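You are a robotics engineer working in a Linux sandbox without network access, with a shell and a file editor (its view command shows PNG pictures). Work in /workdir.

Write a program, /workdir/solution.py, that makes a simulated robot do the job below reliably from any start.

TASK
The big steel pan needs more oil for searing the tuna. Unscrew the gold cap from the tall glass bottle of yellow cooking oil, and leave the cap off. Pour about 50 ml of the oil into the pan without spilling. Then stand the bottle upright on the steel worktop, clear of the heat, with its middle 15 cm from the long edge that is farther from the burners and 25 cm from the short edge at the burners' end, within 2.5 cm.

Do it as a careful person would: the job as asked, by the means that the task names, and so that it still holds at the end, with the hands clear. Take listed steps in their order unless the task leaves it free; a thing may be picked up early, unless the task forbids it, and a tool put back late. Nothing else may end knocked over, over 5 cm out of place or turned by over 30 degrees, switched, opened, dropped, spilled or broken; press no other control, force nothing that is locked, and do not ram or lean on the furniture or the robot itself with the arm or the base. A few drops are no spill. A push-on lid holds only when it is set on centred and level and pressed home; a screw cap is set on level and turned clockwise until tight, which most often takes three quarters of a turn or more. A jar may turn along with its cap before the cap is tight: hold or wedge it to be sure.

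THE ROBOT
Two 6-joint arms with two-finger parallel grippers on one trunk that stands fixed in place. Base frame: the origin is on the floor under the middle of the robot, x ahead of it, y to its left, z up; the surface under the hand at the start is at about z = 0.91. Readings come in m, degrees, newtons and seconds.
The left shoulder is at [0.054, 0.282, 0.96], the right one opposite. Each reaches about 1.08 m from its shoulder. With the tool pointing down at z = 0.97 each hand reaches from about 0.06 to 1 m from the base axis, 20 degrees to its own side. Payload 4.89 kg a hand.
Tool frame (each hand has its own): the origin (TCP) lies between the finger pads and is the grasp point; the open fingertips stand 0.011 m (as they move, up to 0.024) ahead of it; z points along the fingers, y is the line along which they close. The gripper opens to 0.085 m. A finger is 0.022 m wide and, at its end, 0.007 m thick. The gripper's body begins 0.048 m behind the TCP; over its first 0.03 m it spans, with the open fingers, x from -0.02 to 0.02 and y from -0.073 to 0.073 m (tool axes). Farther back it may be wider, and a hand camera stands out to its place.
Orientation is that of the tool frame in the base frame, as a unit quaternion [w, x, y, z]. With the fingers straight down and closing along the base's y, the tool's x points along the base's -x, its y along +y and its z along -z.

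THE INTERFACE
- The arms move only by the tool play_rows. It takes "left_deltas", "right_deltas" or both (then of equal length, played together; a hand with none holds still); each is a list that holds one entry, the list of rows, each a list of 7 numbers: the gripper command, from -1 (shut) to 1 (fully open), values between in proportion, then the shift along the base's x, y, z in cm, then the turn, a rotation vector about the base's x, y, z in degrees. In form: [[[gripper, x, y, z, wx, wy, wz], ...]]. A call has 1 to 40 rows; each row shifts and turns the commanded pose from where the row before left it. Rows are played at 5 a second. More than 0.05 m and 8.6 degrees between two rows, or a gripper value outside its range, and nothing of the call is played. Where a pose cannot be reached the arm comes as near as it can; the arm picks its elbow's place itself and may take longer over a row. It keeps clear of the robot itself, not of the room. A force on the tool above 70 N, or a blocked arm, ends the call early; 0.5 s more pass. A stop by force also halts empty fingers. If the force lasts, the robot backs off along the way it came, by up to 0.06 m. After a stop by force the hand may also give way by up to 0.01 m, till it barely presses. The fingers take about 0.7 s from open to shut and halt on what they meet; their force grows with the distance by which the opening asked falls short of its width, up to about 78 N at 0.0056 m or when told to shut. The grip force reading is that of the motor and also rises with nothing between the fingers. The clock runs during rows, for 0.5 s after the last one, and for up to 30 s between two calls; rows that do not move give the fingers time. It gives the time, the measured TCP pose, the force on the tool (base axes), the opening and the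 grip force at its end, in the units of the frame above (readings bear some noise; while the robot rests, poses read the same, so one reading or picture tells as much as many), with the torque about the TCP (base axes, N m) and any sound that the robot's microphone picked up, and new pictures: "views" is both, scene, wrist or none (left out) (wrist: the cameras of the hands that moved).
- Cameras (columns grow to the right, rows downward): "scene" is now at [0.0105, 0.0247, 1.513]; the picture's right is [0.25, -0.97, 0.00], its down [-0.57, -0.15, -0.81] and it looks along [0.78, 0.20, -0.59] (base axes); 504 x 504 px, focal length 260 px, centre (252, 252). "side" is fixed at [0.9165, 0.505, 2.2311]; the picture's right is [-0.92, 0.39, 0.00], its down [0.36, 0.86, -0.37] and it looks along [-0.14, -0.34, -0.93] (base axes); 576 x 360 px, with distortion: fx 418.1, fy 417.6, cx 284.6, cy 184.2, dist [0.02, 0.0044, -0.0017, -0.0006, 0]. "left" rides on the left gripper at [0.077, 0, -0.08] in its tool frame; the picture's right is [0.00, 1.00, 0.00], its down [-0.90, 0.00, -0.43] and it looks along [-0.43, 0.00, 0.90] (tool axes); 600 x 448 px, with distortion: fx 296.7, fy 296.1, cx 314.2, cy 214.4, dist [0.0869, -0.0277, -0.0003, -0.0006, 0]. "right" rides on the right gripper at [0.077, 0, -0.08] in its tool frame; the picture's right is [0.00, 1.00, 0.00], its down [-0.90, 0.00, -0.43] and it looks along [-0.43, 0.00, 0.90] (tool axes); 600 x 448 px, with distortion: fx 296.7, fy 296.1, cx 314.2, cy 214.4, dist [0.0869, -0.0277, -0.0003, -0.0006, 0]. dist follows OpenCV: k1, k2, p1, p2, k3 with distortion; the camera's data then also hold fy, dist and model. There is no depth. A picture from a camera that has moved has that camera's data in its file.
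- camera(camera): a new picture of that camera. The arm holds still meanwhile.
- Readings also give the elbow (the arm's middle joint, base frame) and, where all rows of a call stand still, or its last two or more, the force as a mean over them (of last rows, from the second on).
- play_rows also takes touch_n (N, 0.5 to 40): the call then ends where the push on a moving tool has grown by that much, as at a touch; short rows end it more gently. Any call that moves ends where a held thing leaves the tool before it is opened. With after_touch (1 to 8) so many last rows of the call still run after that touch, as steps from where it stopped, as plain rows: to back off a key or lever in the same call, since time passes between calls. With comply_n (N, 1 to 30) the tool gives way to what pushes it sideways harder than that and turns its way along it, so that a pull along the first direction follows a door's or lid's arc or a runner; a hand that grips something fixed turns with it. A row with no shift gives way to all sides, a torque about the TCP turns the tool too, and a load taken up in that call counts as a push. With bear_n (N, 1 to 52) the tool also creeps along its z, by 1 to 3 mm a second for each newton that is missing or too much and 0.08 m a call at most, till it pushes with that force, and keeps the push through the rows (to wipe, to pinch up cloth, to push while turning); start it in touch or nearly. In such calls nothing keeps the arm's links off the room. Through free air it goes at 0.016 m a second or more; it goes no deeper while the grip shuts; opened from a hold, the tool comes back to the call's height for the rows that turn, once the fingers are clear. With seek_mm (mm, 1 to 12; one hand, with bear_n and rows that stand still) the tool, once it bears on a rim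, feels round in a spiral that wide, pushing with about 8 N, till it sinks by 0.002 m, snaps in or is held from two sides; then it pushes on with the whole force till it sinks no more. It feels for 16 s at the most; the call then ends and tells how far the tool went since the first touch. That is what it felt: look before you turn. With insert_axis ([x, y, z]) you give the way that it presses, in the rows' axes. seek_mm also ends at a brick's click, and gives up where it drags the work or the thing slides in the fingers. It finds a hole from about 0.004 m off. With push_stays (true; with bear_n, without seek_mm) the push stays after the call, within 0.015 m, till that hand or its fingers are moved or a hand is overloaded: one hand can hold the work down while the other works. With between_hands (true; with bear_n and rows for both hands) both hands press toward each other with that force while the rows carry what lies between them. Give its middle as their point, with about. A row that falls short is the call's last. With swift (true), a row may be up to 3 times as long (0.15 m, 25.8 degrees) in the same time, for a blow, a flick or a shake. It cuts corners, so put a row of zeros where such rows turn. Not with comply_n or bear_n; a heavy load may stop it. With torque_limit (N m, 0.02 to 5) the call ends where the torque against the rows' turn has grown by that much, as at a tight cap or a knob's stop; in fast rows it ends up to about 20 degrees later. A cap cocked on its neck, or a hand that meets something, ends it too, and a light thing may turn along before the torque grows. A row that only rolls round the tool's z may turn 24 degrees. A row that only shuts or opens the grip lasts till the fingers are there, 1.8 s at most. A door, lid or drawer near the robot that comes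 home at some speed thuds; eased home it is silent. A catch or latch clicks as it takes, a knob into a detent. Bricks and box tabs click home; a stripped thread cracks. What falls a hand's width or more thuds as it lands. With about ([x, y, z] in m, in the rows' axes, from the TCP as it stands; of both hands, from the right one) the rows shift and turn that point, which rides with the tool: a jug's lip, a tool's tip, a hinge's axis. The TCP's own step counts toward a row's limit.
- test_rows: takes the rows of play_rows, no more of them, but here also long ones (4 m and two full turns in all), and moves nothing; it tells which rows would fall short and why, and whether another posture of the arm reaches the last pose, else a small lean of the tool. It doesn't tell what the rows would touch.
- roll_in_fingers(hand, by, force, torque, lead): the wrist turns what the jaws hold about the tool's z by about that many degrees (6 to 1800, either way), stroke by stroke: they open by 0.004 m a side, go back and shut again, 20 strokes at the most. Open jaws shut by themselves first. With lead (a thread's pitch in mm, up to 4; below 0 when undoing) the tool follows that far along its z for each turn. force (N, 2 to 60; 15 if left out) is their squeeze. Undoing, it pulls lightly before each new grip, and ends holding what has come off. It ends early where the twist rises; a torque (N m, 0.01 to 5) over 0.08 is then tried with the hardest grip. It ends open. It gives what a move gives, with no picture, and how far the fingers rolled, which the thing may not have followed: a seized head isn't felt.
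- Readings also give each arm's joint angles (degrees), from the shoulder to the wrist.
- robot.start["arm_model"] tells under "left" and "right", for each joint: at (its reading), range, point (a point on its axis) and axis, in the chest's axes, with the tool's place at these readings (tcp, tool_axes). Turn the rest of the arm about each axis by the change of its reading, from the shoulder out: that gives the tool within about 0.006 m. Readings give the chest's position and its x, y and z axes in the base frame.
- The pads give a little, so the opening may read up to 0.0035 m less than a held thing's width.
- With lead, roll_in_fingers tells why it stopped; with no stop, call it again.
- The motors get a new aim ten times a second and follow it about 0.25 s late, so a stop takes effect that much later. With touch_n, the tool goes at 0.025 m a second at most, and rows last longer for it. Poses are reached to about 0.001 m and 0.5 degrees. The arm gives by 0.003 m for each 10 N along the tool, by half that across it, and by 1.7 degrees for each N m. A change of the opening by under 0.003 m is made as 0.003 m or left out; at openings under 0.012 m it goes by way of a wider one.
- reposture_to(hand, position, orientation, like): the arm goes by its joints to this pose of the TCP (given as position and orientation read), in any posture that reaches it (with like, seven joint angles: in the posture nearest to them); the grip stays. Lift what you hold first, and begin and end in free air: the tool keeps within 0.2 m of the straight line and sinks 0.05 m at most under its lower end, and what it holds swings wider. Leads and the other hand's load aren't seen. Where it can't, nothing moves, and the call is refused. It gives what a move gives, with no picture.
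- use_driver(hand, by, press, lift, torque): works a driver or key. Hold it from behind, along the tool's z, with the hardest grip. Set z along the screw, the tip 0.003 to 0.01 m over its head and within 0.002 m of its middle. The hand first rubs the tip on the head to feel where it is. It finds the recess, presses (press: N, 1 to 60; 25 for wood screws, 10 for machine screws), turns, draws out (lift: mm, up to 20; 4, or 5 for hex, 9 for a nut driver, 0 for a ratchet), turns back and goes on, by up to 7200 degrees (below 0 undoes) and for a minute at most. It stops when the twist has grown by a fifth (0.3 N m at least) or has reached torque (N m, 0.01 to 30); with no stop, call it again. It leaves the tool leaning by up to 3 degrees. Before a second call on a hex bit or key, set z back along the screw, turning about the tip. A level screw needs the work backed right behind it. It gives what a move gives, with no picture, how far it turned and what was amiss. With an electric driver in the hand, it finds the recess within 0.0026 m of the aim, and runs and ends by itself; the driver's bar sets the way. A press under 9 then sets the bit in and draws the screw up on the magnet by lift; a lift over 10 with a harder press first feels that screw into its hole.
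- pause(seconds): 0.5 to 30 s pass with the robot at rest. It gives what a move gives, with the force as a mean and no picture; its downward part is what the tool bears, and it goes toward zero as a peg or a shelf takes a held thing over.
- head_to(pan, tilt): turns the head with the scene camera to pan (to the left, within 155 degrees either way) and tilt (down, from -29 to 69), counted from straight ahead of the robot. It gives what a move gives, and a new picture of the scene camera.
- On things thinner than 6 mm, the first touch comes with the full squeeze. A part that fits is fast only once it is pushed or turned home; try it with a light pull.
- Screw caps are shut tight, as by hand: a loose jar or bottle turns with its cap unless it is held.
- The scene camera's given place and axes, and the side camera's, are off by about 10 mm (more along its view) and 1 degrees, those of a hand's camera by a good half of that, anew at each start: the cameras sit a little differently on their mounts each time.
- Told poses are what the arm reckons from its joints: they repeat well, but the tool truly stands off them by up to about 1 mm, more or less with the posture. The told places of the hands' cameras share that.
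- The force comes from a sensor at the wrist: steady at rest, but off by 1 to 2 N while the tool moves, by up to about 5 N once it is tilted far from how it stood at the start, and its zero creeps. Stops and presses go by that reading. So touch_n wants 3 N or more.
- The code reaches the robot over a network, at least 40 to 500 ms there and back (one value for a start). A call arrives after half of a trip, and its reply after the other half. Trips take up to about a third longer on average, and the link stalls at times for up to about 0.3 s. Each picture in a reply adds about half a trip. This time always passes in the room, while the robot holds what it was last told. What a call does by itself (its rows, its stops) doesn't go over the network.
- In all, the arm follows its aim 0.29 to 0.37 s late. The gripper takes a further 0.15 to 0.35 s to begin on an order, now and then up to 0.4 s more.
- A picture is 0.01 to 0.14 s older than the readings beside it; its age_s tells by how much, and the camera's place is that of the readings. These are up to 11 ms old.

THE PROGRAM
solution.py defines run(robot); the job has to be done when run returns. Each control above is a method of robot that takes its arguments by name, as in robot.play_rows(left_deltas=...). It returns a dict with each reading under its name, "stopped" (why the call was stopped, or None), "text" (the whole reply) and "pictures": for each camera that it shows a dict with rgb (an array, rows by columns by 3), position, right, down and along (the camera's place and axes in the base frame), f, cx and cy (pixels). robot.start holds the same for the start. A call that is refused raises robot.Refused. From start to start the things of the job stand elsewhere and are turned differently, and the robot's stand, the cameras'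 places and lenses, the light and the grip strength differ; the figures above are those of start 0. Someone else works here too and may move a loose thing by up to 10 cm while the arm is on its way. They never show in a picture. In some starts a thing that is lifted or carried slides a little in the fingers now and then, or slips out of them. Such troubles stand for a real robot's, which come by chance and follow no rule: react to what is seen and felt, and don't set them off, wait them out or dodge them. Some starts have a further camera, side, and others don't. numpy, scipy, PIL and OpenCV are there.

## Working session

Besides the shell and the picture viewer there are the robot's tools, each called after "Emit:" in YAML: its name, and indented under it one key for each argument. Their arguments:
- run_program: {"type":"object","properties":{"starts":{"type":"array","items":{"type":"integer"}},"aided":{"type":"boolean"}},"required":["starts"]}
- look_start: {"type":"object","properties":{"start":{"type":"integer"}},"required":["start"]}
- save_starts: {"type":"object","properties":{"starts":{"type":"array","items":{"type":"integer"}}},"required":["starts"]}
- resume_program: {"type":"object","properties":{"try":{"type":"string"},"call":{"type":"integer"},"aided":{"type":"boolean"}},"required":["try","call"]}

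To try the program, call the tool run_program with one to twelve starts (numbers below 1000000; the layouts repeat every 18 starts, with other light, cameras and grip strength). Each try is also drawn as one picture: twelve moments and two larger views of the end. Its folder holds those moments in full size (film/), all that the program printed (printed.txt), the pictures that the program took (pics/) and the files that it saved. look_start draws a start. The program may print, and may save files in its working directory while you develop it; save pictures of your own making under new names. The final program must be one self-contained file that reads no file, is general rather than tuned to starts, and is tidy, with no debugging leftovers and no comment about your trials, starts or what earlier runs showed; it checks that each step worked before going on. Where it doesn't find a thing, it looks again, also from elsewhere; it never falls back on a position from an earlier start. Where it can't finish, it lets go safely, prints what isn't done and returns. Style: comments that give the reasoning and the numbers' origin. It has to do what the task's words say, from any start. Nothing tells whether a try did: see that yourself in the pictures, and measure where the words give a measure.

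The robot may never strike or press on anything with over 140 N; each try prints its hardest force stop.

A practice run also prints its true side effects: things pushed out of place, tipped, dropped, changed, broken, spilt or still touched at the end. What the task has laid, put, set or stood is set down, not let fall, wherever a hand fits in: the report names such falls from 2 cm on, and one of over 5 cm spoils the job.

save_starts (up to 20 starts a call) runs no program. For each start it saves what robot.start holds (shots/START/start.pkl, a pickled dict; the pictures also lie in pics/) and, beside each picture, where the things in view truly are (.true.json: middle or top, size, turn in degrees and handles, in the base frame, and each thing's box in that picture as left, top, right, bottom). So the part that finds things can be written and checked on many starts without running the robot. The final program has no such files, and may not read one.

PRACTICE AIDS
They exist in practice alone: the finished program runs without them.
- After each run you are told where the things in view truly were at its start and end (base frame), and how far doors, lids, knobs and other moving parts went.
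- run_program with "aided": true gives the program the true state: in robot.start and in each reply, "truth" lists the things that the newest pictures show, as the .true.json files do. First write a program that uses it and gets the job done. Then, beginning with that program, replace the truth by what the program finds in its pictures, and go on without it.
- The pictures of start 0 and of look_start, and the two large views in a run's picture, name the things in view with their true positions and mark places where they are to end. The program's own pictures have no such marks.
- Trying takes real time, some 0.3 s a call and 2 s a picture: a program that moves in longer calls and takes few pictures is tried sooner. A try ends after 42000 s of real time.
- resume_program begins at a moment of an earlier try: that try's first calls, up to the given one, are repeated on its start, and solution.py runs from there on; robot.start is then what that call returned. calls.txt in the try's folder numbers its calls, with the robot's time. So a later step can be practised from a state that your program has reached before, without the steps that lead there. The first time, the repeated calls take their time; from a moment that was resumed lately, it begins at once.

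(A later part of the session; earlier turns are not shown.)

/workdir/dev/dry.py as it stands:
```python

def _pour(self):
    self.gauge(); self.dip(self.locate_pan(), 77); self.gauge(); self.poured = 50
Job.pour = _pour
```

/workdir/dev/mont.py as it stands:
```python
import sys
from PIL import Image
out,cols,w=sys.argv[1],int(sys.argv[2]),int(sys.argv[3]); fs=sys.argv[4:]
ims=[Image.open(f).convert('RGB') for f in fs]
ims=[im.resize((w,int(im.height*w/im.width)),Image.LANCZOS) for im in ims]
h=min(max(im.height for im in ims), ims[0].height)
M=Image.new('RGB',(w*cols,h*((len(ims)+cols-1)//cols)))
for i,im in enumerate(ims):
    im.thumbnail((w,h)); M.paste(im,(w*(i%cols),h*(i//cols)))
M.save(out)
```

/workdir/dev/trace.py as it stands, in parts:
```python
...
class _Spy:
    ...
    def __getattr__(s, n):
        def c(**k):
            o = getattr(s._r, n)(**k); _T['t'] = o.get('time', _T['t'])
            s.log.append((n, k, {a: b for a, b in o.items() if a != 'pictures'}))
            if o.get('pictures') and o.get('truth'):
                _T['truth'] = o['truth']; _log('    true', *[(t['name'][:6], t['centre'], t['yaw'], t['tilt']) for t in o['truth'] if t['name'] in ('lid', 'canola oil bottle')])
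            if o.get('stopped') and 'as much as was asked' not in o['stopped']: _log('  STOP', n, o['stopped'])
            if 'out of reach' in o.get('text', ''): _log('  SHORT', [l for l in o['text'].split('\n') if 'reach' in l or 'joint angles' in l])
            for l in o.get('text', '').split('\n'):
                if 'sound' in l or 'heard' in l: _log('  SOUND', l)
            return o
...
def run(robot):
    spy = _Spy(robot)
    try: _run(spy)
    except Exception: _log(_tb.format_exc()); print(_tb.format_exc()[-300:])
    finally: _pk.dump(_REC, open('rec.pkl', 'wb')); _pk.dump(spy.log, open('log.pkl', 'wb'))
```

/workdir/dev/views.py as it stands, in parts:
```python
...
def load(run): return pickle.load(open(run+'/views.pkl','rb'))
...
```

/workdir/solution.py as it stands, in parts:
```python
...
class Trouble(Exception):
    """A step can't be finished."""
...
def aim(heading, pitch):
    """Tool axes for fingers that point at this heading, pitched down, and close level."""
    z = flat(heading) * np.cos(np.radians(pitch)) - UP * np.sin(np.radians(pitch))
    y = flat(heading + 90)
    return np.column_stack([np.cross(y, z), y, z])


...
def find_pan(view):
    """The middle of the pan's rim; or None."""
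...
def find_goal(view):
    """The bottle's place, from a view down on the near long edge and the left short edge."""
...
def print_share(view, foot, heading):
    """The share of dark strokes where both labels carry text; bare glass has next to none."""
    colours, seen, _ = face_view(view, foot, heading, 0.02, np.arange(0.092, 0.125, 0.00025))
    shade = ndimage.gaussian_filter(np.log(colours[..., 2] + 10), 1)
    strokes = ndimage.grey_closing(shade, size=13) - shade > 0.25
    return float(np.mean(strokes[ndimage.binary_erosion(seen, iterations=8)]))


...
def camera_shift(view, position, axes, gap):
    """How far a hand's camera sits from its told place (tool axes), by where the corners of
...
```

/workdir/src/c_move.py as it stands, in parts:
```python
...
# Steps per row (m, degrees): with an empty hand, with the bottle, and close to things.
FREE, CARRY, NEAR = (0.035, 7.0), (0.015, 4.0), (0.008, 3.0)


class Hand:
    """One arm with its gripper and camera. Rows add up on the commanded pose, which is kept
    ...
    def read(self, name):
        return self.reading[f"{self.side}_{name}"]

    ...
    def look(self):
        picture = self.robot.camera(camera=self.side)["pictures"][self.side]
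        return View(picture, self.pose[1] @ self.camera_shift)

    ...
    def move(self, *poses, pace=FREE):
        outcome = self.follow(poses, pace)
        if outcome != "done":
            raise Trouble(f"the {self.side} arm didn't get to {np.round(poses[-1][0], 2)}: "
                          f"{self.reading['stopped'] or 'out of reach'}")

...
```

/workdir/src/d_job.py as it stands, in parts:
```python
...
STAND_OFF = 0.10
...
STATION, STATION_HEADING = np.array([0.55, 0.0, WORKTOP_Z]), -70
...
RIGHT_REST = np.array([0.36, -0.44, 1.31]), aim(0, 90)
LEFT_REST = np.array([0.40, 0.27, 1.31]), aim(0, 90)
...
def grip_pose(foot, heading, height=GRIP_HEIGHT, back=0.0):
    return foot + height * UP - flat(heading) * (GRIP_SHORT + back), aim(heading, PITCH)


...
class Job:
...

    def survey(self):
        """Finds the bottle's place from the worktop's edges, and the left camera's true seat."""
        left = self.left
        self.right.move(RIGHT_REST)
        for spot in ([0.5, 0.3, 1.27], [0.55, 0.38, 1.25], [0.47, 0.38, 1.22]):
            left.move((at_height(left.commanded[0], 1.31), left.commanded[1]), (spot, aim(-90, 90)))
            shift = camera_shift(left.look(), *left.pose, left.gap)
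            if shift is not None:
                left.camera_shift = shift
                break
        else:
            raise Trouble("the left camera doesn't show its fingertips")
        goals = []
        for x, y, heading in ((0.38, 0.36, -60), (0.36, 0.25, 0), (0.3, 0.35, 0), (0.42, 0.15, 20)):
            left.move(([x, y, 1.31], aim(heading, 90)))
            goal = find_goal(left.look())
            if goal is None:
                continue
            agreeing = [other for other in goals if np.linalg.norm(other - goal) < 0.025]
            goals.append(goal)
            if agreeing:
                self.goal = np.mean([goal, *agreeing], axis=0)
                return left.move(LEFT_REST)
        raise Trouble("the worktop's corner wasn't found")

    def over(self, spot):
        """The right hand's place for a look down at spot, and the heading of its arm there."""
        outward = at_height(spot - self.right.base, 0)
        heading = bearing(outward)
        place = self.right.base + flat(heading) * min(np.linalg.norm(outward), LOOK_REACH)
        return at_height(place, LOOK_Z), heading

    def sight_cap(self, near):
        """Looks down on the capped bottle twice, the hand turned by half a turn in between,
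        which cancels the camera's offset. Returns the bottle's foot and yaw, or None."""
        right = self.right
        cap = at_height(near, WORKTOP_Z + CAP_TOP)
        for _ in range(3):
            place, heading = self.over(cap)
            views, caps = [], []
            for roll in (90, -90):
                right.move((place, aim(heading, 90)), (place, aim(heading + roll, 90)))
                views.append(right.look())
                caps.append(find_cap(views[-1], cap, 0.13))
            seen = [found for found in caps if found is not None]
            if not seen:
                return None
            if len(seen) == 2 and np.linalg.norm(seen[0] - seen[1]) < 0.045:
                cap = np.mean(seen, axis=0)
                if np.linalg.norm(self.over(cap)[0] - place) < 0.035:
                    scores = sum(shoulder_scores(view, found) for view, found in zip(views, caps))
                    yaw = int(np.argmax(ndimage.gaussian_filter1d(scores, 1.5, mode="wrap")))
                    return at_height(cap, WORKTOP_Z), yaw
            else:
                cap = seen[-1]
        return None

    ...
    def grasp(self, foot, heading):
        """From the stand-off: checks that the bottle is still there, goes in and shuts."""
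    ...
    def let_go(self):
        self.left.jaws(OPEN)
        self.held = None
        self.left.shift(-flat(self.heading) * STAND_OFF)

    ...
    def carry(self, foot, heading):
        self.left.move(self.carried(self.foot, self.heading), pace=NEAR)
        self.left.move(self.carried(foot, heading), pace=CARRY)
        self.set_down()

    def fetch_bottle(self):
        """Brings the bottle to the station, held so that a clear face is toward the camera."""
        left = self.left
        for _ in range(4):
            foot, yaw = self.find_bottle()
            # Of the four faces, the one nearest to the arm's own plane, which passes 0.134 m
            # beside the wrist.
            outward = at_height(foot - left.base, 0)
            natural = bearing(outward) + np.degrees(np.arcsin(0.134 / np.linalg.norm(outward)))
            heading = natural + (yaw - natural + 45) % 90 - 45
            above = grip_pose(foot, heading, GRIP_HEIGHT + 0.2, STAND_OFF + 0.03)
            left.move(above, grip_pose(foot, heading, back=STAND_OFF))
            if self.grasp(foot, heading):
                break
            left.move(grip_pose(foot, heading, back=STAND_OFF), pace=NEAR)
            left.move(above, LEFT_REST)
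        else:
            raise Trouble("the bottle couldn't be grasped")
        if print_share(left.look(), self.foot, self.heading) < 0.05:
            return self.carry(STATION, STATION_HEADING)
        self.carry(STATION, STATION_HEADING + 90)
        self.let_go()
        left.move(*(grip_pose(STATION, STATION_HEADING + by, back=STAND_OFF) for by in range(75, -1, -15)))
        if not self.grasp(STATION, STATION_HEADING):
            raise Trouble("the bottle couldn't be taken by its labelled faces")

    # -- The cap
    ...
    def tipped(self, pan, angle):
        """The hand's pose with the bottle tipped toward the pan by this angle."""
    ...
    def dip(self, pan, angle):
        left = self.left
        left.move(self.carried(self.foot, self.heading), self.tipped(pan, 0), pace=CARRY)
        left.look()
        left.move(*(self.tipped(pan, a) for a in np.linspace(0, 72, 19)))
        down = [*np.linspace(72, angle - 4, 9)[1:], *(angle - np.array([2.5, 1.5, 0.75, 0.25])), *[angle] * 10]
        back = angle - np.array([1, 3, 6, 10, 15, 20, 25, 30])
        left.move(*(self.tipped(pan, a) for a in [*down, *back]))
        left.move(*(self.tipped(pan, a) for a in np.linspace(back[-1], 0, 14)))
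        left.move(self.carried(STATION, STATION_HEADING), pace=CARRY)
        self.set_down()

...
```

```bash
cd /workdir && ls runs/005_start5/pics runs/005_start6/pics; cat runs/005_start9/trace.txt | cut -c1-220; python dev/mont.py /tmp/m.png 3 400 runs/005_start5/pics/*left.png runs/005_start6/pics/*left.png
```

```text
runs/005_start5/pics:
000_left.json
000_left.png
000_right.json
000_right.png
000_scene.json
000_scene.png
000_side.json
000_side.png
004_left.json
004_left.png
006_left.json
006_left.png
008_left.json
008_left.png

runs/005_start6/pics:
000_left.json
000_left.png
000_right.json
000_right.png
000_scene.json
000_scene.png
000_side.json
000_side.png
004_left.json
004_left.png
006_left.json
006_left.png
009_left.json
009_left.png
   0.0 survey ()
   5.9     true ('canola', [0.658, -0.086, 1.054], -153.0, 0) ('lid', [0.658, -0.086, 1.191], -153.0, 0)
   5.9    camera_shift ([0.4995, 0.2996, 1.2699] [..] 0.0851) -> None
   8.2     true ('canola', [0.658, -0.086, 1.054], -153.0, 0)
   8.2    camera_shift ([0.5493, 0.3802, 1.2501] [..] 0.0851) -> [0.0068, 0.001, -0.0063]
  10.5     true ('canola', [0.658, -0.086, 1.054], -153.0, 0)
  10.5    find_goal () -> [0.3869, 0.1672, 0.91]
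  13.4     true ('canola', [0.658, -0.086, 1.054], -153.0, 0)
  13.4    find_goal () -> [0.3869, 0.1425, 0.91]
  14.9 /survey None L [0.3998, 0.27, 1.3102] 0.0851 0.1 [-0.3, 0.1, 0.0] R [0.3592, -0.4395, 1.3103] 0.0851
  14.9 fetch_bottle ()
  14.9 find_bottle ()
  17.5     true ('canola', [0.658, -0.086, 1.054], -153.0, 0)
  17.5    cap_candidates () -> ([0.6148, -0.0815, 0.91] [0.3717, -0.564, 0.91] [0.353, -0.0458, 0.91])
  17.5 sight_cap ([0.6148, -0.0815, 0.91])
  23.6     true ('canola', [0.658, -0.086, 1.054], -153.0, 0) ('lid', [0.658, -0.086, 1.191], -153.0, 0)
  23.6    find_cap ([0.6148, -0.0815, 1.201] 0.1300) -> [0.6553, -0.08, 1.201]
  30.2     true ('canola', [0.658, -0.086, 1.054], -153.0, 0) ('lid', [0.658, -0.086, 1.191], -153.0, 0)
  30.2    find_cap ([0.6148, -0.0815, 1.201] 0.1300) -> [0.6578, -0.089, 1.201]
  36.7     true ('canola', [0.658, -0.086, 1.054], -153.0, 0) ('lid', [0.658, -0.086, 1.191], -153.0, 0)
  36.7    find_cap ([0.6566, -0.0845, 1.201] 0.1300) -> [0.6571, -0.08, 1.201]
  43.2     true ('canola', [0.658, -0.086, 1.054], -153.0, 0) ('lid', [0.658, -0.086, 1.191], -153.0, 0)
  43.2    find_cap ([0.6566, -0.0845, 1.201] 0.1300) -> [0.6591, -0.09, 1.201]
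  43.2 /sight_cap ([0.6581, -0.085, 0.91] 28) L [0.3998, 0.27, 1.3102] 0.0851 0.1 [-0.3, 0.1, 0.0] R [0.6562, -0.0836, 1.27] 0.0851
  47.9 /find_bottle ([0.6581, -0.085, 0.91] 28) L [0.3998, 0.27, 1.3102] 0.0851 0.1 [-0.3, 0.1, 0.0] R [0.3594, -0.439, 1.3097] 0.0851
  52.5 grasp ([0.6581, -0.085, 0.91] -62.0000)
  53.5     true ('canola', [0.658, -0.086, 1.054], -153.0, 0) ('lid', [0.658, -0.086, 1.191], -153.0, 0)
  53.5    find_foot ([0.6581, -0.085, 0.91] -62.0000) -> [0.6574, -0.0881, 0.91]
  55.9     true ('canola', [0.658, -0.086, 1.054], -153.0, 0) ('lid', [0.658, -0.086, 1.191], -153.0, 0)
  55.9    find_foot ([0.6563, -0.086, 0.91] -62.0000) -> [0.6591, -0.0907, 0.91]
  64.0 /grasp True L [0.6543, -0.0826, 1.0295] 0.0616 73.4 [4.2, 0.0, 0.7] R [0.3594, -0.439, 1.3097] 0.0851
  64.0     true ('canola', [0.657, -0.086, 1.054], -153.0, 0) ('lid', [0.658, -0.086, 1.192], -153.0, 0)
  64.0    print_share ([0.6565, -0.0859, 0.91] -62.0000) -> 0.1208
  64.0 carry ([0.55, 0.0, 0.91] 20)
  70.5 set_down ()
  71.7 regrip ([0.5498, 0.0014, 0.91])
  76.7 /regrip None L [0.5476, 0.0, 1.0303] 0.0616 73.8 [1.9, 1.3, 3.2] R [0.3594, -0.439, 1.3097] 0.0851
  76.7 /set_down None L [0.5476, 0.0, 1.0303] 0.0616 73.8 [1.9, 1.3, 3.2] R [0.3594, -0.439, 1.3097] 0.0851
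  76.7 /carry None L [0.5476, 0.0, 1.0303] 0.0616 73.8 [1.9, 1.3, 3.2] R [0.3594, -0.439, 1.3097] 0.0851
  76.7 let_go ()
  79.3   SHORT ['left_joint angles: [47.6, 26.7, 0.0, 107.0, 173.0, 146.9, 45.7]', "left hand out of reach, approached as far as the arm can: row 2 (row 2: the arm would meet the robot's body; short by 0.007 m and 0.0 de
  79.3 Traceback (most recent call last):
  File "solution.py", line 804, in run
    try: _run(spy)
         ~~~~^^^^^
  File "solution.py", line 754, in run
    job.fetch_bottle()
    ~~~~~~~~~~~~~~~~^^
  File "solution.py", line 782, in w
    _log(name, _f(a)); r = fn(s, *a, **k)
                           ~~^^^^^^^^^^^^
  File "solution.py", line 648, in fetch_bottle
    self.let_go()
    ~~~~~~~~~~~^^
  File "solution.py", line 782, in w
    _log(name, _f(a)); r = fn(s, *a, **k)
                           ~~^^^^^^^^^^^^
  File "solution.py", line 598, in let_go
    self.left.shift(-flat(self.heading) * STAND_OFF)
    ~~~~~~~~~~~~~~~^^^^^^^^^^^^^^^^^^^^^^^^^^^^^^^^^
  File "solution.py", line 404, in shift
    self.move((self.commanded[0] + by, self.commanded[1]), pace=pace)
    ~~~~~~~~~^^^^^^^^^^^^^^^^^^^^^^^^^^^^^^^^^^^^^^^^^^^^^^^^^^^^^^^^
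  File "solution.py", line 400, in move
    raise Trouble(f"the {self.side} arm didn't get to {np.round(poses[-1][0], 2)}: "
                  f"{self.reading['stopped'] or 'out of reach'}")
<run_path>.Trouble: the left arm didn't get to [ 0.45 -0.03  1.03]: out of reach
```

View /tmp/m.png

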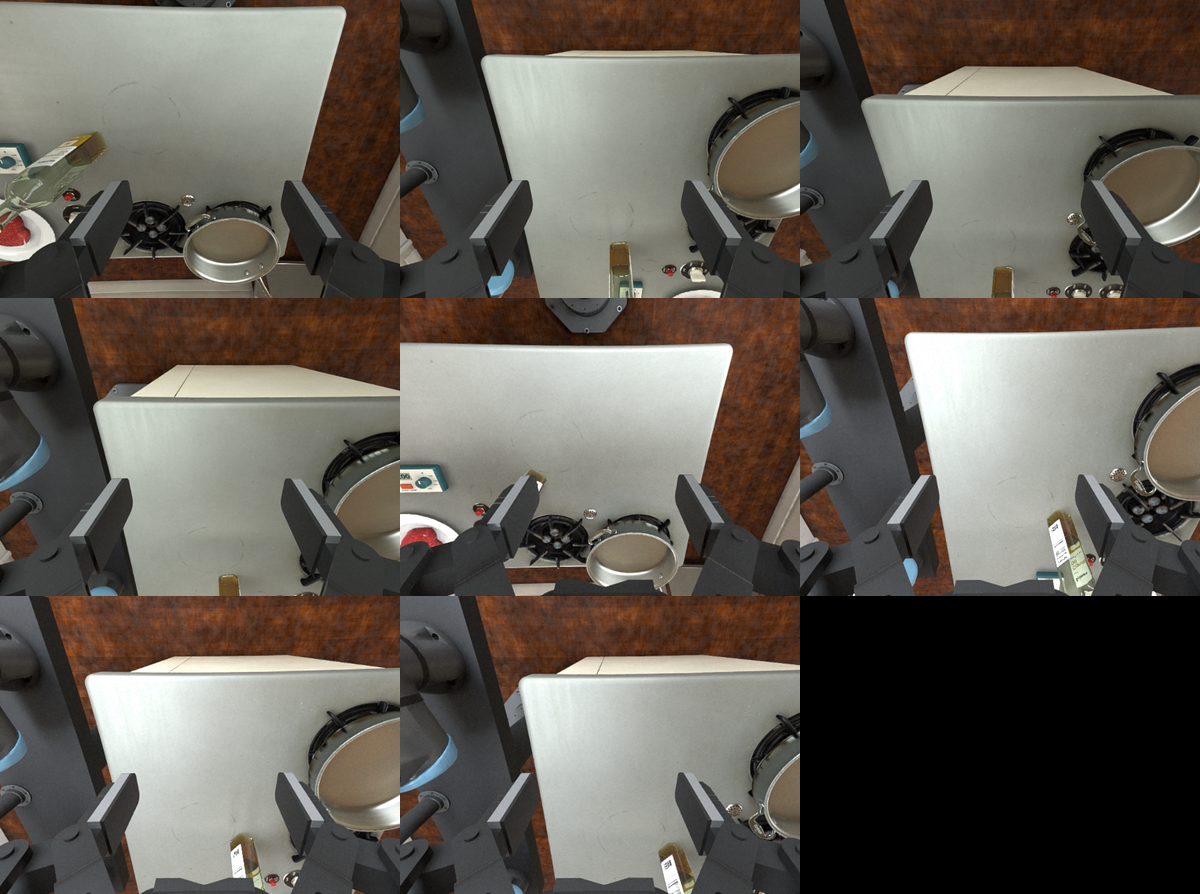

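```bash
cd /workdir && python - <<'EOF'
import re
p='src/d_job.py'; s=open(p).read()
a=s.index('    def survey(self):'); b=s.index('    def over(self, spot):')
s=s[:a]+'''    def goal_sightings(self):
        """The bottle's place as seen from one pose after another. The camera stays over the
        worktop, since from outside the pale cabinet under it would pass for steel."""
        for x, y, heading in ((0.36, 0.25, 0), (0.37, 0.28, 50), (0.34, 0.3, 20), (0.38, 0.22, 80)):
            self.left.move(([x, y, 1.31], aim(heading, 90)))
            goal = find_goal(self.left.look())
            if goal is not None:
                yield goal
        raise Trouble("the worktop's corner wasn't found")

    def seat_camera(self, goal):
        """Finds the left camera's true seat, low over the corner, where only steel is in view."""
        left = self.left
        for offset, heading in (([0, 0.1, 0.08], 0), ([0.02, 0.12, 0.06], -60), ([-0.02, 0.06, 0.06], 30)):
            left.move((goal + offset, aim(heading, 90)))
            shift = camera_shift(left.look(), *left.pose, left.gap)
            if shift is not None:
                left.camera_shift = shift
                return
        raise Trouble("the left camera doesn't show its fingertips")

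    def survey(self):
        self.right.move(RIGHT_REST)
        self.seat_camera(next(self.goal_sightings()))
        goals = []
        for goal in self.goal_sightings():
            agreeing = [other for other in goals if np.linalg.norm(other - goal) < 0.02]
            if agreeing:
                self.goal = np.mean([goal, *agreeing], axis=0)
                return self.left.move(LEFT_REST)
            goals.append(goal)

'''+s[b:]
s=s.replace('''        if print_share(left.look(), self.foot, self.heading) < 0.05:
            return self.carry(STATION, STATION_HEADING)
        self.carry(STATION, STATION_HEADING + 90)
        self.let_go()
        left.move(*(grip_pose(STATION, STATION_HEADING + by, back=STAND_OFF) for by in range(75, -1, -15)))
        if not self.grasp(STATION, STATION_HEADING):
            raise Trouble("the bottle couldn't be taken by its labelled faces")
''','''        if print_share(left.look(), self.foot, self.heading) > 0.075:
            self.carry(STATION, STATION_HEADING + 45)
            self.let_go()
            left.move(*(grip_pose(STATION, STATION_HEADING + by, back=STAND_OFF) for by in range(30, -46, -15)))
            if not self.grasp(STATION, STATION_HEADING - 45):
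                raise Trouble("the bottle couldn't be taken by its labelled faces")
            print_share(left.look(), self.foot, self.heading)
        self.carry(STATION, STATION_HEADING)
''')
s=s.replace('''        left.move(*(self.tipped(pan, a) for a in np.linspace(0, 72, 19)))
''','''        left.move(*(self.tipped(pan, a) for a in np.linspace(0, 72, 19)))
        left.look()
        find_pan(self.right.look())
''')
open(p,'w').write(s)
p='src/c_move.py'; s=open(p).read()
s=s.replace('''FREE, CARRY, NEAR = (0.035, 7.0), (0.015, 4.0), (0.008, 3.0)
''','''FREE, CARRY, NEAR = (0.035, 7.0), (0.015, 4.0), (0.008, 3.0)
# A row that only rolls the hand may turn 24 degrees.
ROLL = (0.035, 18.0)
''')
open(p,'w').write(s)
p='src/d_job.py'; s=open(p).read()
s=s.replace('''            for roll in (90, -90):
                right.move((place, aim(heading, 90)), (place, aim(heading + roll, 90)))
''','''            right.move((place, aim(heading, 90)))
            for roll in (90, -90):
                right.move((place, aim(heading, 90)), (place, aim(heading + roll, 90)), pace=ROLL)
''')
open(p,'w').write(s)
p='dev/trace.py'; s=open(p).read()
s=s.replace("print(_tb.format_exc()[-300:])","print(_tb.format_exc().splitlines()[-1][-120:])")
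s=s.replace("(t['name'][:6], t['centre'], t['yaw'], t['tilt'])","(t['name'][:3], t['centre'], t['yaw'], t['tilt'])")
open(p,'w').write(s)
EOF
cat src/*.py dev/dry.py dev/trace.py > solution.py; python -c "
import pickle; l=pickle.load(open('runs/005_start9/log.pkl','rb'))
for n,k,o in l:
    if o.get('truth'): t=o['truth']
print([x for x in t if 'bottle' in x['name']]); print(l[-1][2]['text'])"; nproc; free -g
```

```text
[{'name': 'canola oil bottle', 'centre': [0.553, 0.002, 1.054], 'size': [0.062, 0.062, 0.288], 'yaw': -71.0, 'tilt': 0, 'foot_top_z': [0.91, 1.198]}]
time: 79.3
left_position: [0.5397, -0.0025, 1.0301]
left_orientation: [0.529, -0.147, 0.83, 0.093]
left_ft_force: [2.8, 2.0, 1.9]
left_ft_torque: [-0.17, 0.44, -0.05]
left_finger_gap: 0.0849
left_grip_force: 0.0
left_joint angles: [47.6, 26.7, 0.0, 107.0, 173.0, 146.9, 45.7]
left_elbow: [0.1838, 0.2749, 1.34]
left hand out of reach, approached as far as the arm can: row 2 (row 2: the arm would meet the robot's body; short by 0.007 m and 0.0 degrees)
right_position: [0.3599, -0.4389, 1.3099]
right_orientation: [-0.001, 0.0, 1.0, 0.0]
right_ft_force: [0.7, 0.0, 0.0]
right_ft_torque: [0.01, 0.11, -0.01]
right_finger_gap: 0.0851
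right_grip_force: 0.0
right_joint angles: [-30.0, -23.1, 0.0, 82.2, 59.0, 90.1, -30.0]
right_elbow: [-0.0809, -0.3301, 1.3508]
left joints allow a turn about the tool's z of: [220.0, -130.0]
chest position: [0.0002, -0.0, 0.96]
chest axes: [[1.0, 0.0, 0.0], [0.0, 1.0, 0.0], [0.0, 0.0, 1.0]]
head pan, tilt: [-8.0, 35.0]
2
               total        used        free      shared  buff/cache   available
Mem:               3           0           3           0           0           3
Swap:              0           0           0
```

Emit:
run_program:
  starts: [5,6,7,8]
  aided: true

```text
start 5: the program ran to its end; ended at 160 s after 66 calls; force stops 0; side effects: none; picture: runs/006_start5/film.png
truly, at the start (base frame, m): canola oil bottle middle [0.536, -0.222, 1.054], turned -80.0 degrees; saute pan middle [0.942, 0.206, 0.993], turned 38.0 degrees; island back strip top [0.37, -0.43, 0.91], turned 90.0 degrees; lid middle [0.536, -0.222, 1.191], turned -80.0 degrees
truly, at the end (base frame, m): canola oil bottle middle [0.386, 0.092, 1.054], turned -94.0 degrees; saute pan middle [0.942, 0.206, 0.993], turned 38.0 degrees; island back strip top [0.37, -0.43, 0.91], turned 90.0 degrees; pepper mill middle [0.56, -0.59, 1.0], turned 90.0 degrees; lid middle [0.4, -0.258, 0.92], turned 100.0 degrees; timer dial middle [0.58, -0.424, 0.941], turned to 0.0 degrees (shut 0.0, open 240.0); timer start button middle [0.596, -0.479, 0.934], slid to -0.0 (shut 0.0, open 0.002); kitchen timer middle [0.58, -0.45, 0.921], turned 90.0 degrees
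truly, parts that move: timer dial turns from 0 (shut) to 240 (open) degrees: 0 at the start, 0 to 0 on the way, 0 at the end; timer start button slides from 0 (shut) to 2 (open) mm: -0 at the start, -0 to -0 on the way, -0 at the end; pilot igniter button slides from 0 (shut) to 5 (open) mm: -0 at the start, -0 to -0 on the way, -0 at the end; left burner knob turns from 0 (shut) to 180 (open) degrees: 0 at the start, 0 to 0 on the way, 0 at the end; right burner knob turns from 0 (shut) to 180 (open) degrees: 0 at the start, 0 to 0 on the way, 0 at the end

start 6: the program ran to its end; ended at 228 s after 91 calls; force stops 0; side effects: none; picture: runs/006_start6/film.png
truly, at the start (base frame, m): canola oil bottle middle [0.646, -0.095, 1.054], turned 53.0 degrees; saute pan middle [0.992, 0.256, 0.993], turned 38.0 degrees; island back strip top [0.42, -0.38, 0.91], turned 90.0 degrees; lid middle [0.646, -0.095, 1.191], turned 53.0 degrees
truly, at the end (base frame, m): canola oil bottle middle [0.437, 0.148, 1.054], turned 85.0 degrees; saute pan middle [0.992, 0.256, 0.993], turned 38.0 degrees; island back strip top [0.42, -0.38, 0.91], turned 90.0 degrees; pepper mill middle [0.61, -0.54, 1.0], turned 90.0 degrees; lid middle [0.4, -0.261, 0.92], turned -73.0 degrees
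truly, parts that move: timer start button slides from 0 (shut) to 2 (open) mm: -0 at the start, -0 to -0 on the way, -0 at the end; timer dial turns from 0 (shut) to 240 (open) degrees: 0 at the start, 0 to 0 on the way, 0 at the end; pilot igniter button slides from 0 (shut) to 5 (open) mm: -0 at the start, -0 to -0 on the way, -0 at the end; left burner knob turns from 0 (shut) to 180 (open) degrees: 0 at the start, 0 to 0 on the way, 0 at the end; right burner knob turns from 0 (shut) to 180 (open) degrees: 0 at the start, 0 to 0 on the way, 0 at the end

start 7: the program ran to its end; ended at 163 s after 72 calls; force stops 0; side effects: none; picture: runs/006_start7/film.png
truly, at the start (base frame, m): canola oil bottle middle [0.623, -0.115, 1.054], turned -12.0 degrees; saute pan middle [0.942, 0.256, 0.993], turned 38.0 degrees; island back strip top [0.37, -0.38, 0.91], turned 90.0 degrees; lid middle [0.623, -0.115, 1.191], turned -12.0 degrees
truly, at the end (base frame, m): canola oil bottle middle [0.388, 0.146, 1.054], turned -95.0 degrees; saute pan middle [0.942, 0.256, 0.993], turned 38.0 degrees; island back strip top [0.37, -0.38, 0.91], turned 90.0 degrees; pepper mill middle [0.56, -0.54, 1.0], turned 90.0 degrees; lid middle [0.402, -0.256, 0.92], turned 107.0 degrees; timer dial middle [0.58, -0.374, 0.941], turned to 0.0 degrees (shut 0.0, open 240.0); timer start button middle [0.596, -0.429, 0.934], slid to -0.0 (shut 0.0, open 0.002); kitchen timer middle [0.58, -0.4, 0.921], turned 90.0 degrees
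truly, parts that move: timer dial turns from 0 (shut) to 240 (open) degrees: 0 at the start, 0 to 0 on the way, 0 at the end; timer start button slides from 0 (shut) to 2 (open) mm: -0 at the start, -0 to -0 on the way, -0 at the end; pilot igniter button slides from 0 (shut) to 5 (open) mm: -0 at the start, -0 to -0 on the way, -0 at the end; left burner knob turns from 0 (shut) to 180 (open) degrees: 0 at the start, 0 to 0 on the way, 0 at the end; right burner knob turns from 0 (shut) to 180 (open) degrees: 0 at the start, 0 to 0 on the way, 0 at the end

start 8: the program ran to its end; ended at 153 s after 66 calls; force stops 0; side effects: none; picture: runs/006_start8/film.png
truly, at the start (base frame, m): canola oil bottle middle [0.607, -0.096, 1.054], turned 139.0 degrees; saute pan middle [0.992, 0.256, 0.993], turned 38.0 degrees; island back strip top [0.42, -0.38, 0.91], turned 90.0 degrees; lid middle [0.607, -0.096, 1.191], turned 139.0 degrees
truly, at the end (base frame, m): canola oil bottle middle [0.439, 0.145, 1.054], turned 85.0 degrees; saute pan middle [0.992, 0.256, 0.993], turned 38.0 degrees; island back strip top [0.42, -0.38, 0.91], turned 90.0 degrees; pepper mill middle [0.61, -0.54, 1.0], turned 90.0 degrees; lid middle [0.399, -0.27, 0.92], turned -76.0 degrees
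truly, parts that move: pilot igniter button slides from 0 (shut) to 5 (open) mm: -0 at the start, -0 to -0 on the way, -0 at the end; timer dial turns from 0 (shut) to 240 (open) degrees: 0 at the start, 0 to 0 on the way, 0 at the end; left burner knob turns from 0 (shut) to 180 (open) degrees: 0 at the start, 0 to 0 on the way, 0 at the end; timer start button slides from 0 (shut) to 2 (open) mm: -0 at the start, -0 to -0 on the way, -0 at the end; right burner knob turns from 0 (shut) to 180 (open) degrees: 0 at the start, 0 to 0 on the way, 0 at the end
```

```bash
cd /workdir; for s in 5 6 7 8; do echo == $s; grep -E "camera_shift|find_goal|print_share|oil_level|find_pan|STOP|SOUND|SHORT|/regrip|find_foot" runs/006_start$s/trace.txt | sed 's/, 0.91\]/]/g' | cut -c1-130; done
```

```text
== 5
   4.5    find_goal () -> [0.3863, 0.0952]
   7.5    camera_shift ([0.386, 0.1949, 0.9898] [..] 0.0851) -> [0.0004, 0.0019, 0.0005]
  10.6    find_goal () -> [0.3862, 0.0969]
  13.2    find_goal () -> [0.387, 0.092]
  36.8    find_foot ([0.5364, -0.2221] -80.0000) -> [0.5369, -0.2168]
  39.0    find_foot ([0.5378, -0.2219] -80.0000) -> [0.5382, -0.225]
  47.4    print_share ([0.5377, -0.2219] -80.0000) -> 0.0190
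  97.9   STOP roll_in_fingers it has come off its thread and is still held
 116.2    oil_level ([0.5533, 0.0007] -70.0000) -> 0.0708
 119.2    find_pan () -> [0.863, 0.127, 0.995]
 127.2    find_pan () -> [0.86, 0.127, 0.995]
 142.7    oil_level ([0.5508, -0.001] -70.0000) -> 0.0704
 157.8    find_foot ([0.3866, 0.0945] -95.0000) -> [0.3879, 0.0974]
== 6
   4.8    find_goal () -> [0.441, 0.1454]
   8.3    camera_shift ([0.4412, 0.2449, 0.9904] [..] 0.0851) -> [0.0028, 0.001, -0.0084]
  11.8    find_goal () -> [0.4383, 0.1492]
  14.9    find_goal () -> [0.4404, 0.1474]
  52.4    find_foot ([0.6465, -0.0948] -38.0000) -> [0.6455, -0.0943]
  55.1    find_foot ([0.6463, -0.095] -38.0000) -> [0.6497, -0.0977]
  64.3    print_share ([0.6463, -0.095] -38.0000) -> 0.2849
  83.1    find_foot ([0.55, 0.0] -115) -> [0.5493, 0.0015]
  85.8    find_foot ([0.5489, 0.0005] -115) -> [0.5483, -0.0001]
  95.0    print_share ([0.5486, 0.0006] -115.0000) -> 0.0028
 147.4   STOP roll_in_fingers it has come off its thread and is still held
 167.0    oil_level ([0.5479, -0.0006] -70.0000) -> 0.0802
 170.5    find_pan () -> [0.911, 0.19, 0.995]
 179.9    find_pan () -> [0.908, 0.19, 0.995]
 203.1 /regrip None L [0.5476, 0.0023, 1.0306] 0.0616 92.9 [-1.0, -1.6, -0.5] R [0.6201, -0.2193, 1.2998] 0.0851
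 203.1    oil_level ([0.5488, -0.0014] -70.0000) -> 0.0794
 219.8 /regrip None L [0.4377, 0.1521, 1.0304] 0.0616 94.3 [-2.3, -0.8, 0.5] R [0.3595, -0.4394, 1.31] 0.0851
 225.5    find_foot ([0.4394, 0.1483] -95.0000) -> [0.4354, 0.1486]
== 7
   4.0    find_goal () -> [0.3931, 0.1477]
   6.9    camera_shift ([0.3929, 0.2481, 0.9896] [..] 0.0851) -> [0.0044, -0.0004, 0.0034]
   9.7    find_goal () -> [0.3891, 0.1468]
  12.2    find_goal () -> [0.3897, 0.1446]
  34.0    find_foot ([0.6238, -0.1156] -13.0000) -> [0.6216, -0.1154]
  36.1    find_foot ([0.6238, -0.1159] -13.0000) -> [0.6272, -0.1161]
  43.8    print_share ([0.6239, -0.1154] -13.0000) -> 0.0000
  93.5   STOP roll_in_fingers it has come off its thread and is still held
 110.8    oil_level ([0.5514, 0.0027] -70.0000) -> 0.0918
 114.4    find_pan () -> [0.869, 0.172, 0.995]
 122.1    find_pan () -> [0.869, 0.172, 0.995]
 141.2 /regrip None L [0.5479, 0.0019, 1.03] 0.0616 90.2 [1.4, -2.9, -1.6] R [0.6194, -0.2207, 1.3011] 0.0851
 141.2    oil_level ([0.5496, -0.0006] -70.0000) -> 0.0920
 155.9 /regrip None L [0.3888, 0.1475, 1.0297] 0.0612 90.8 [-1.7, -2.3, -2.5] R [0.3609, -0.44, 1.3106] 0.0851
 160.7    find_foot ([0.3894, 0.1457] -95.0000) -> [0.3882, 0.1469]
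== 8
   3.9    find_goal () -> [0.4414, 0.142]
   6.8    camera_shift ([0.4408, 0.2421, 0.9902] [..] 0.0853) -> [0.003, 0.0028, 0.0022]
   9.7    find_goal () -> [0.4379, 0.1437]
  12.2    find_goal () -> [0.4417, 0.1458]
  35.3    find_foot ([0.6071, -0.0965] -41.0000) -> [0.6058, -0.0963]
  37.3    find_foot ([0.6066, -0.097] -41.0000) -> [0.6061, -0.0963]
  45.4    print_share ([0.6068, -0.0968] -41.0000) -> 0.0224
  92.9   STOP roll_in_fingers it has come off its thread and is still held
 110.5    oil_level ([0.5521, -0.0003] -70.0000) -> 0.0898
 113.5    find_pan () -> [0.908, 0.178, 0.995]
 121.5    find_pan () -> [0.905, 0.178, 0.995]
 136.9    oil_level ([0.551, 0.0006] -70.0000) -> 0.0902
 151.3    find_foot ([0.4398, 0.1447] -95.0000) -> [0.4382, 0.1438]
```

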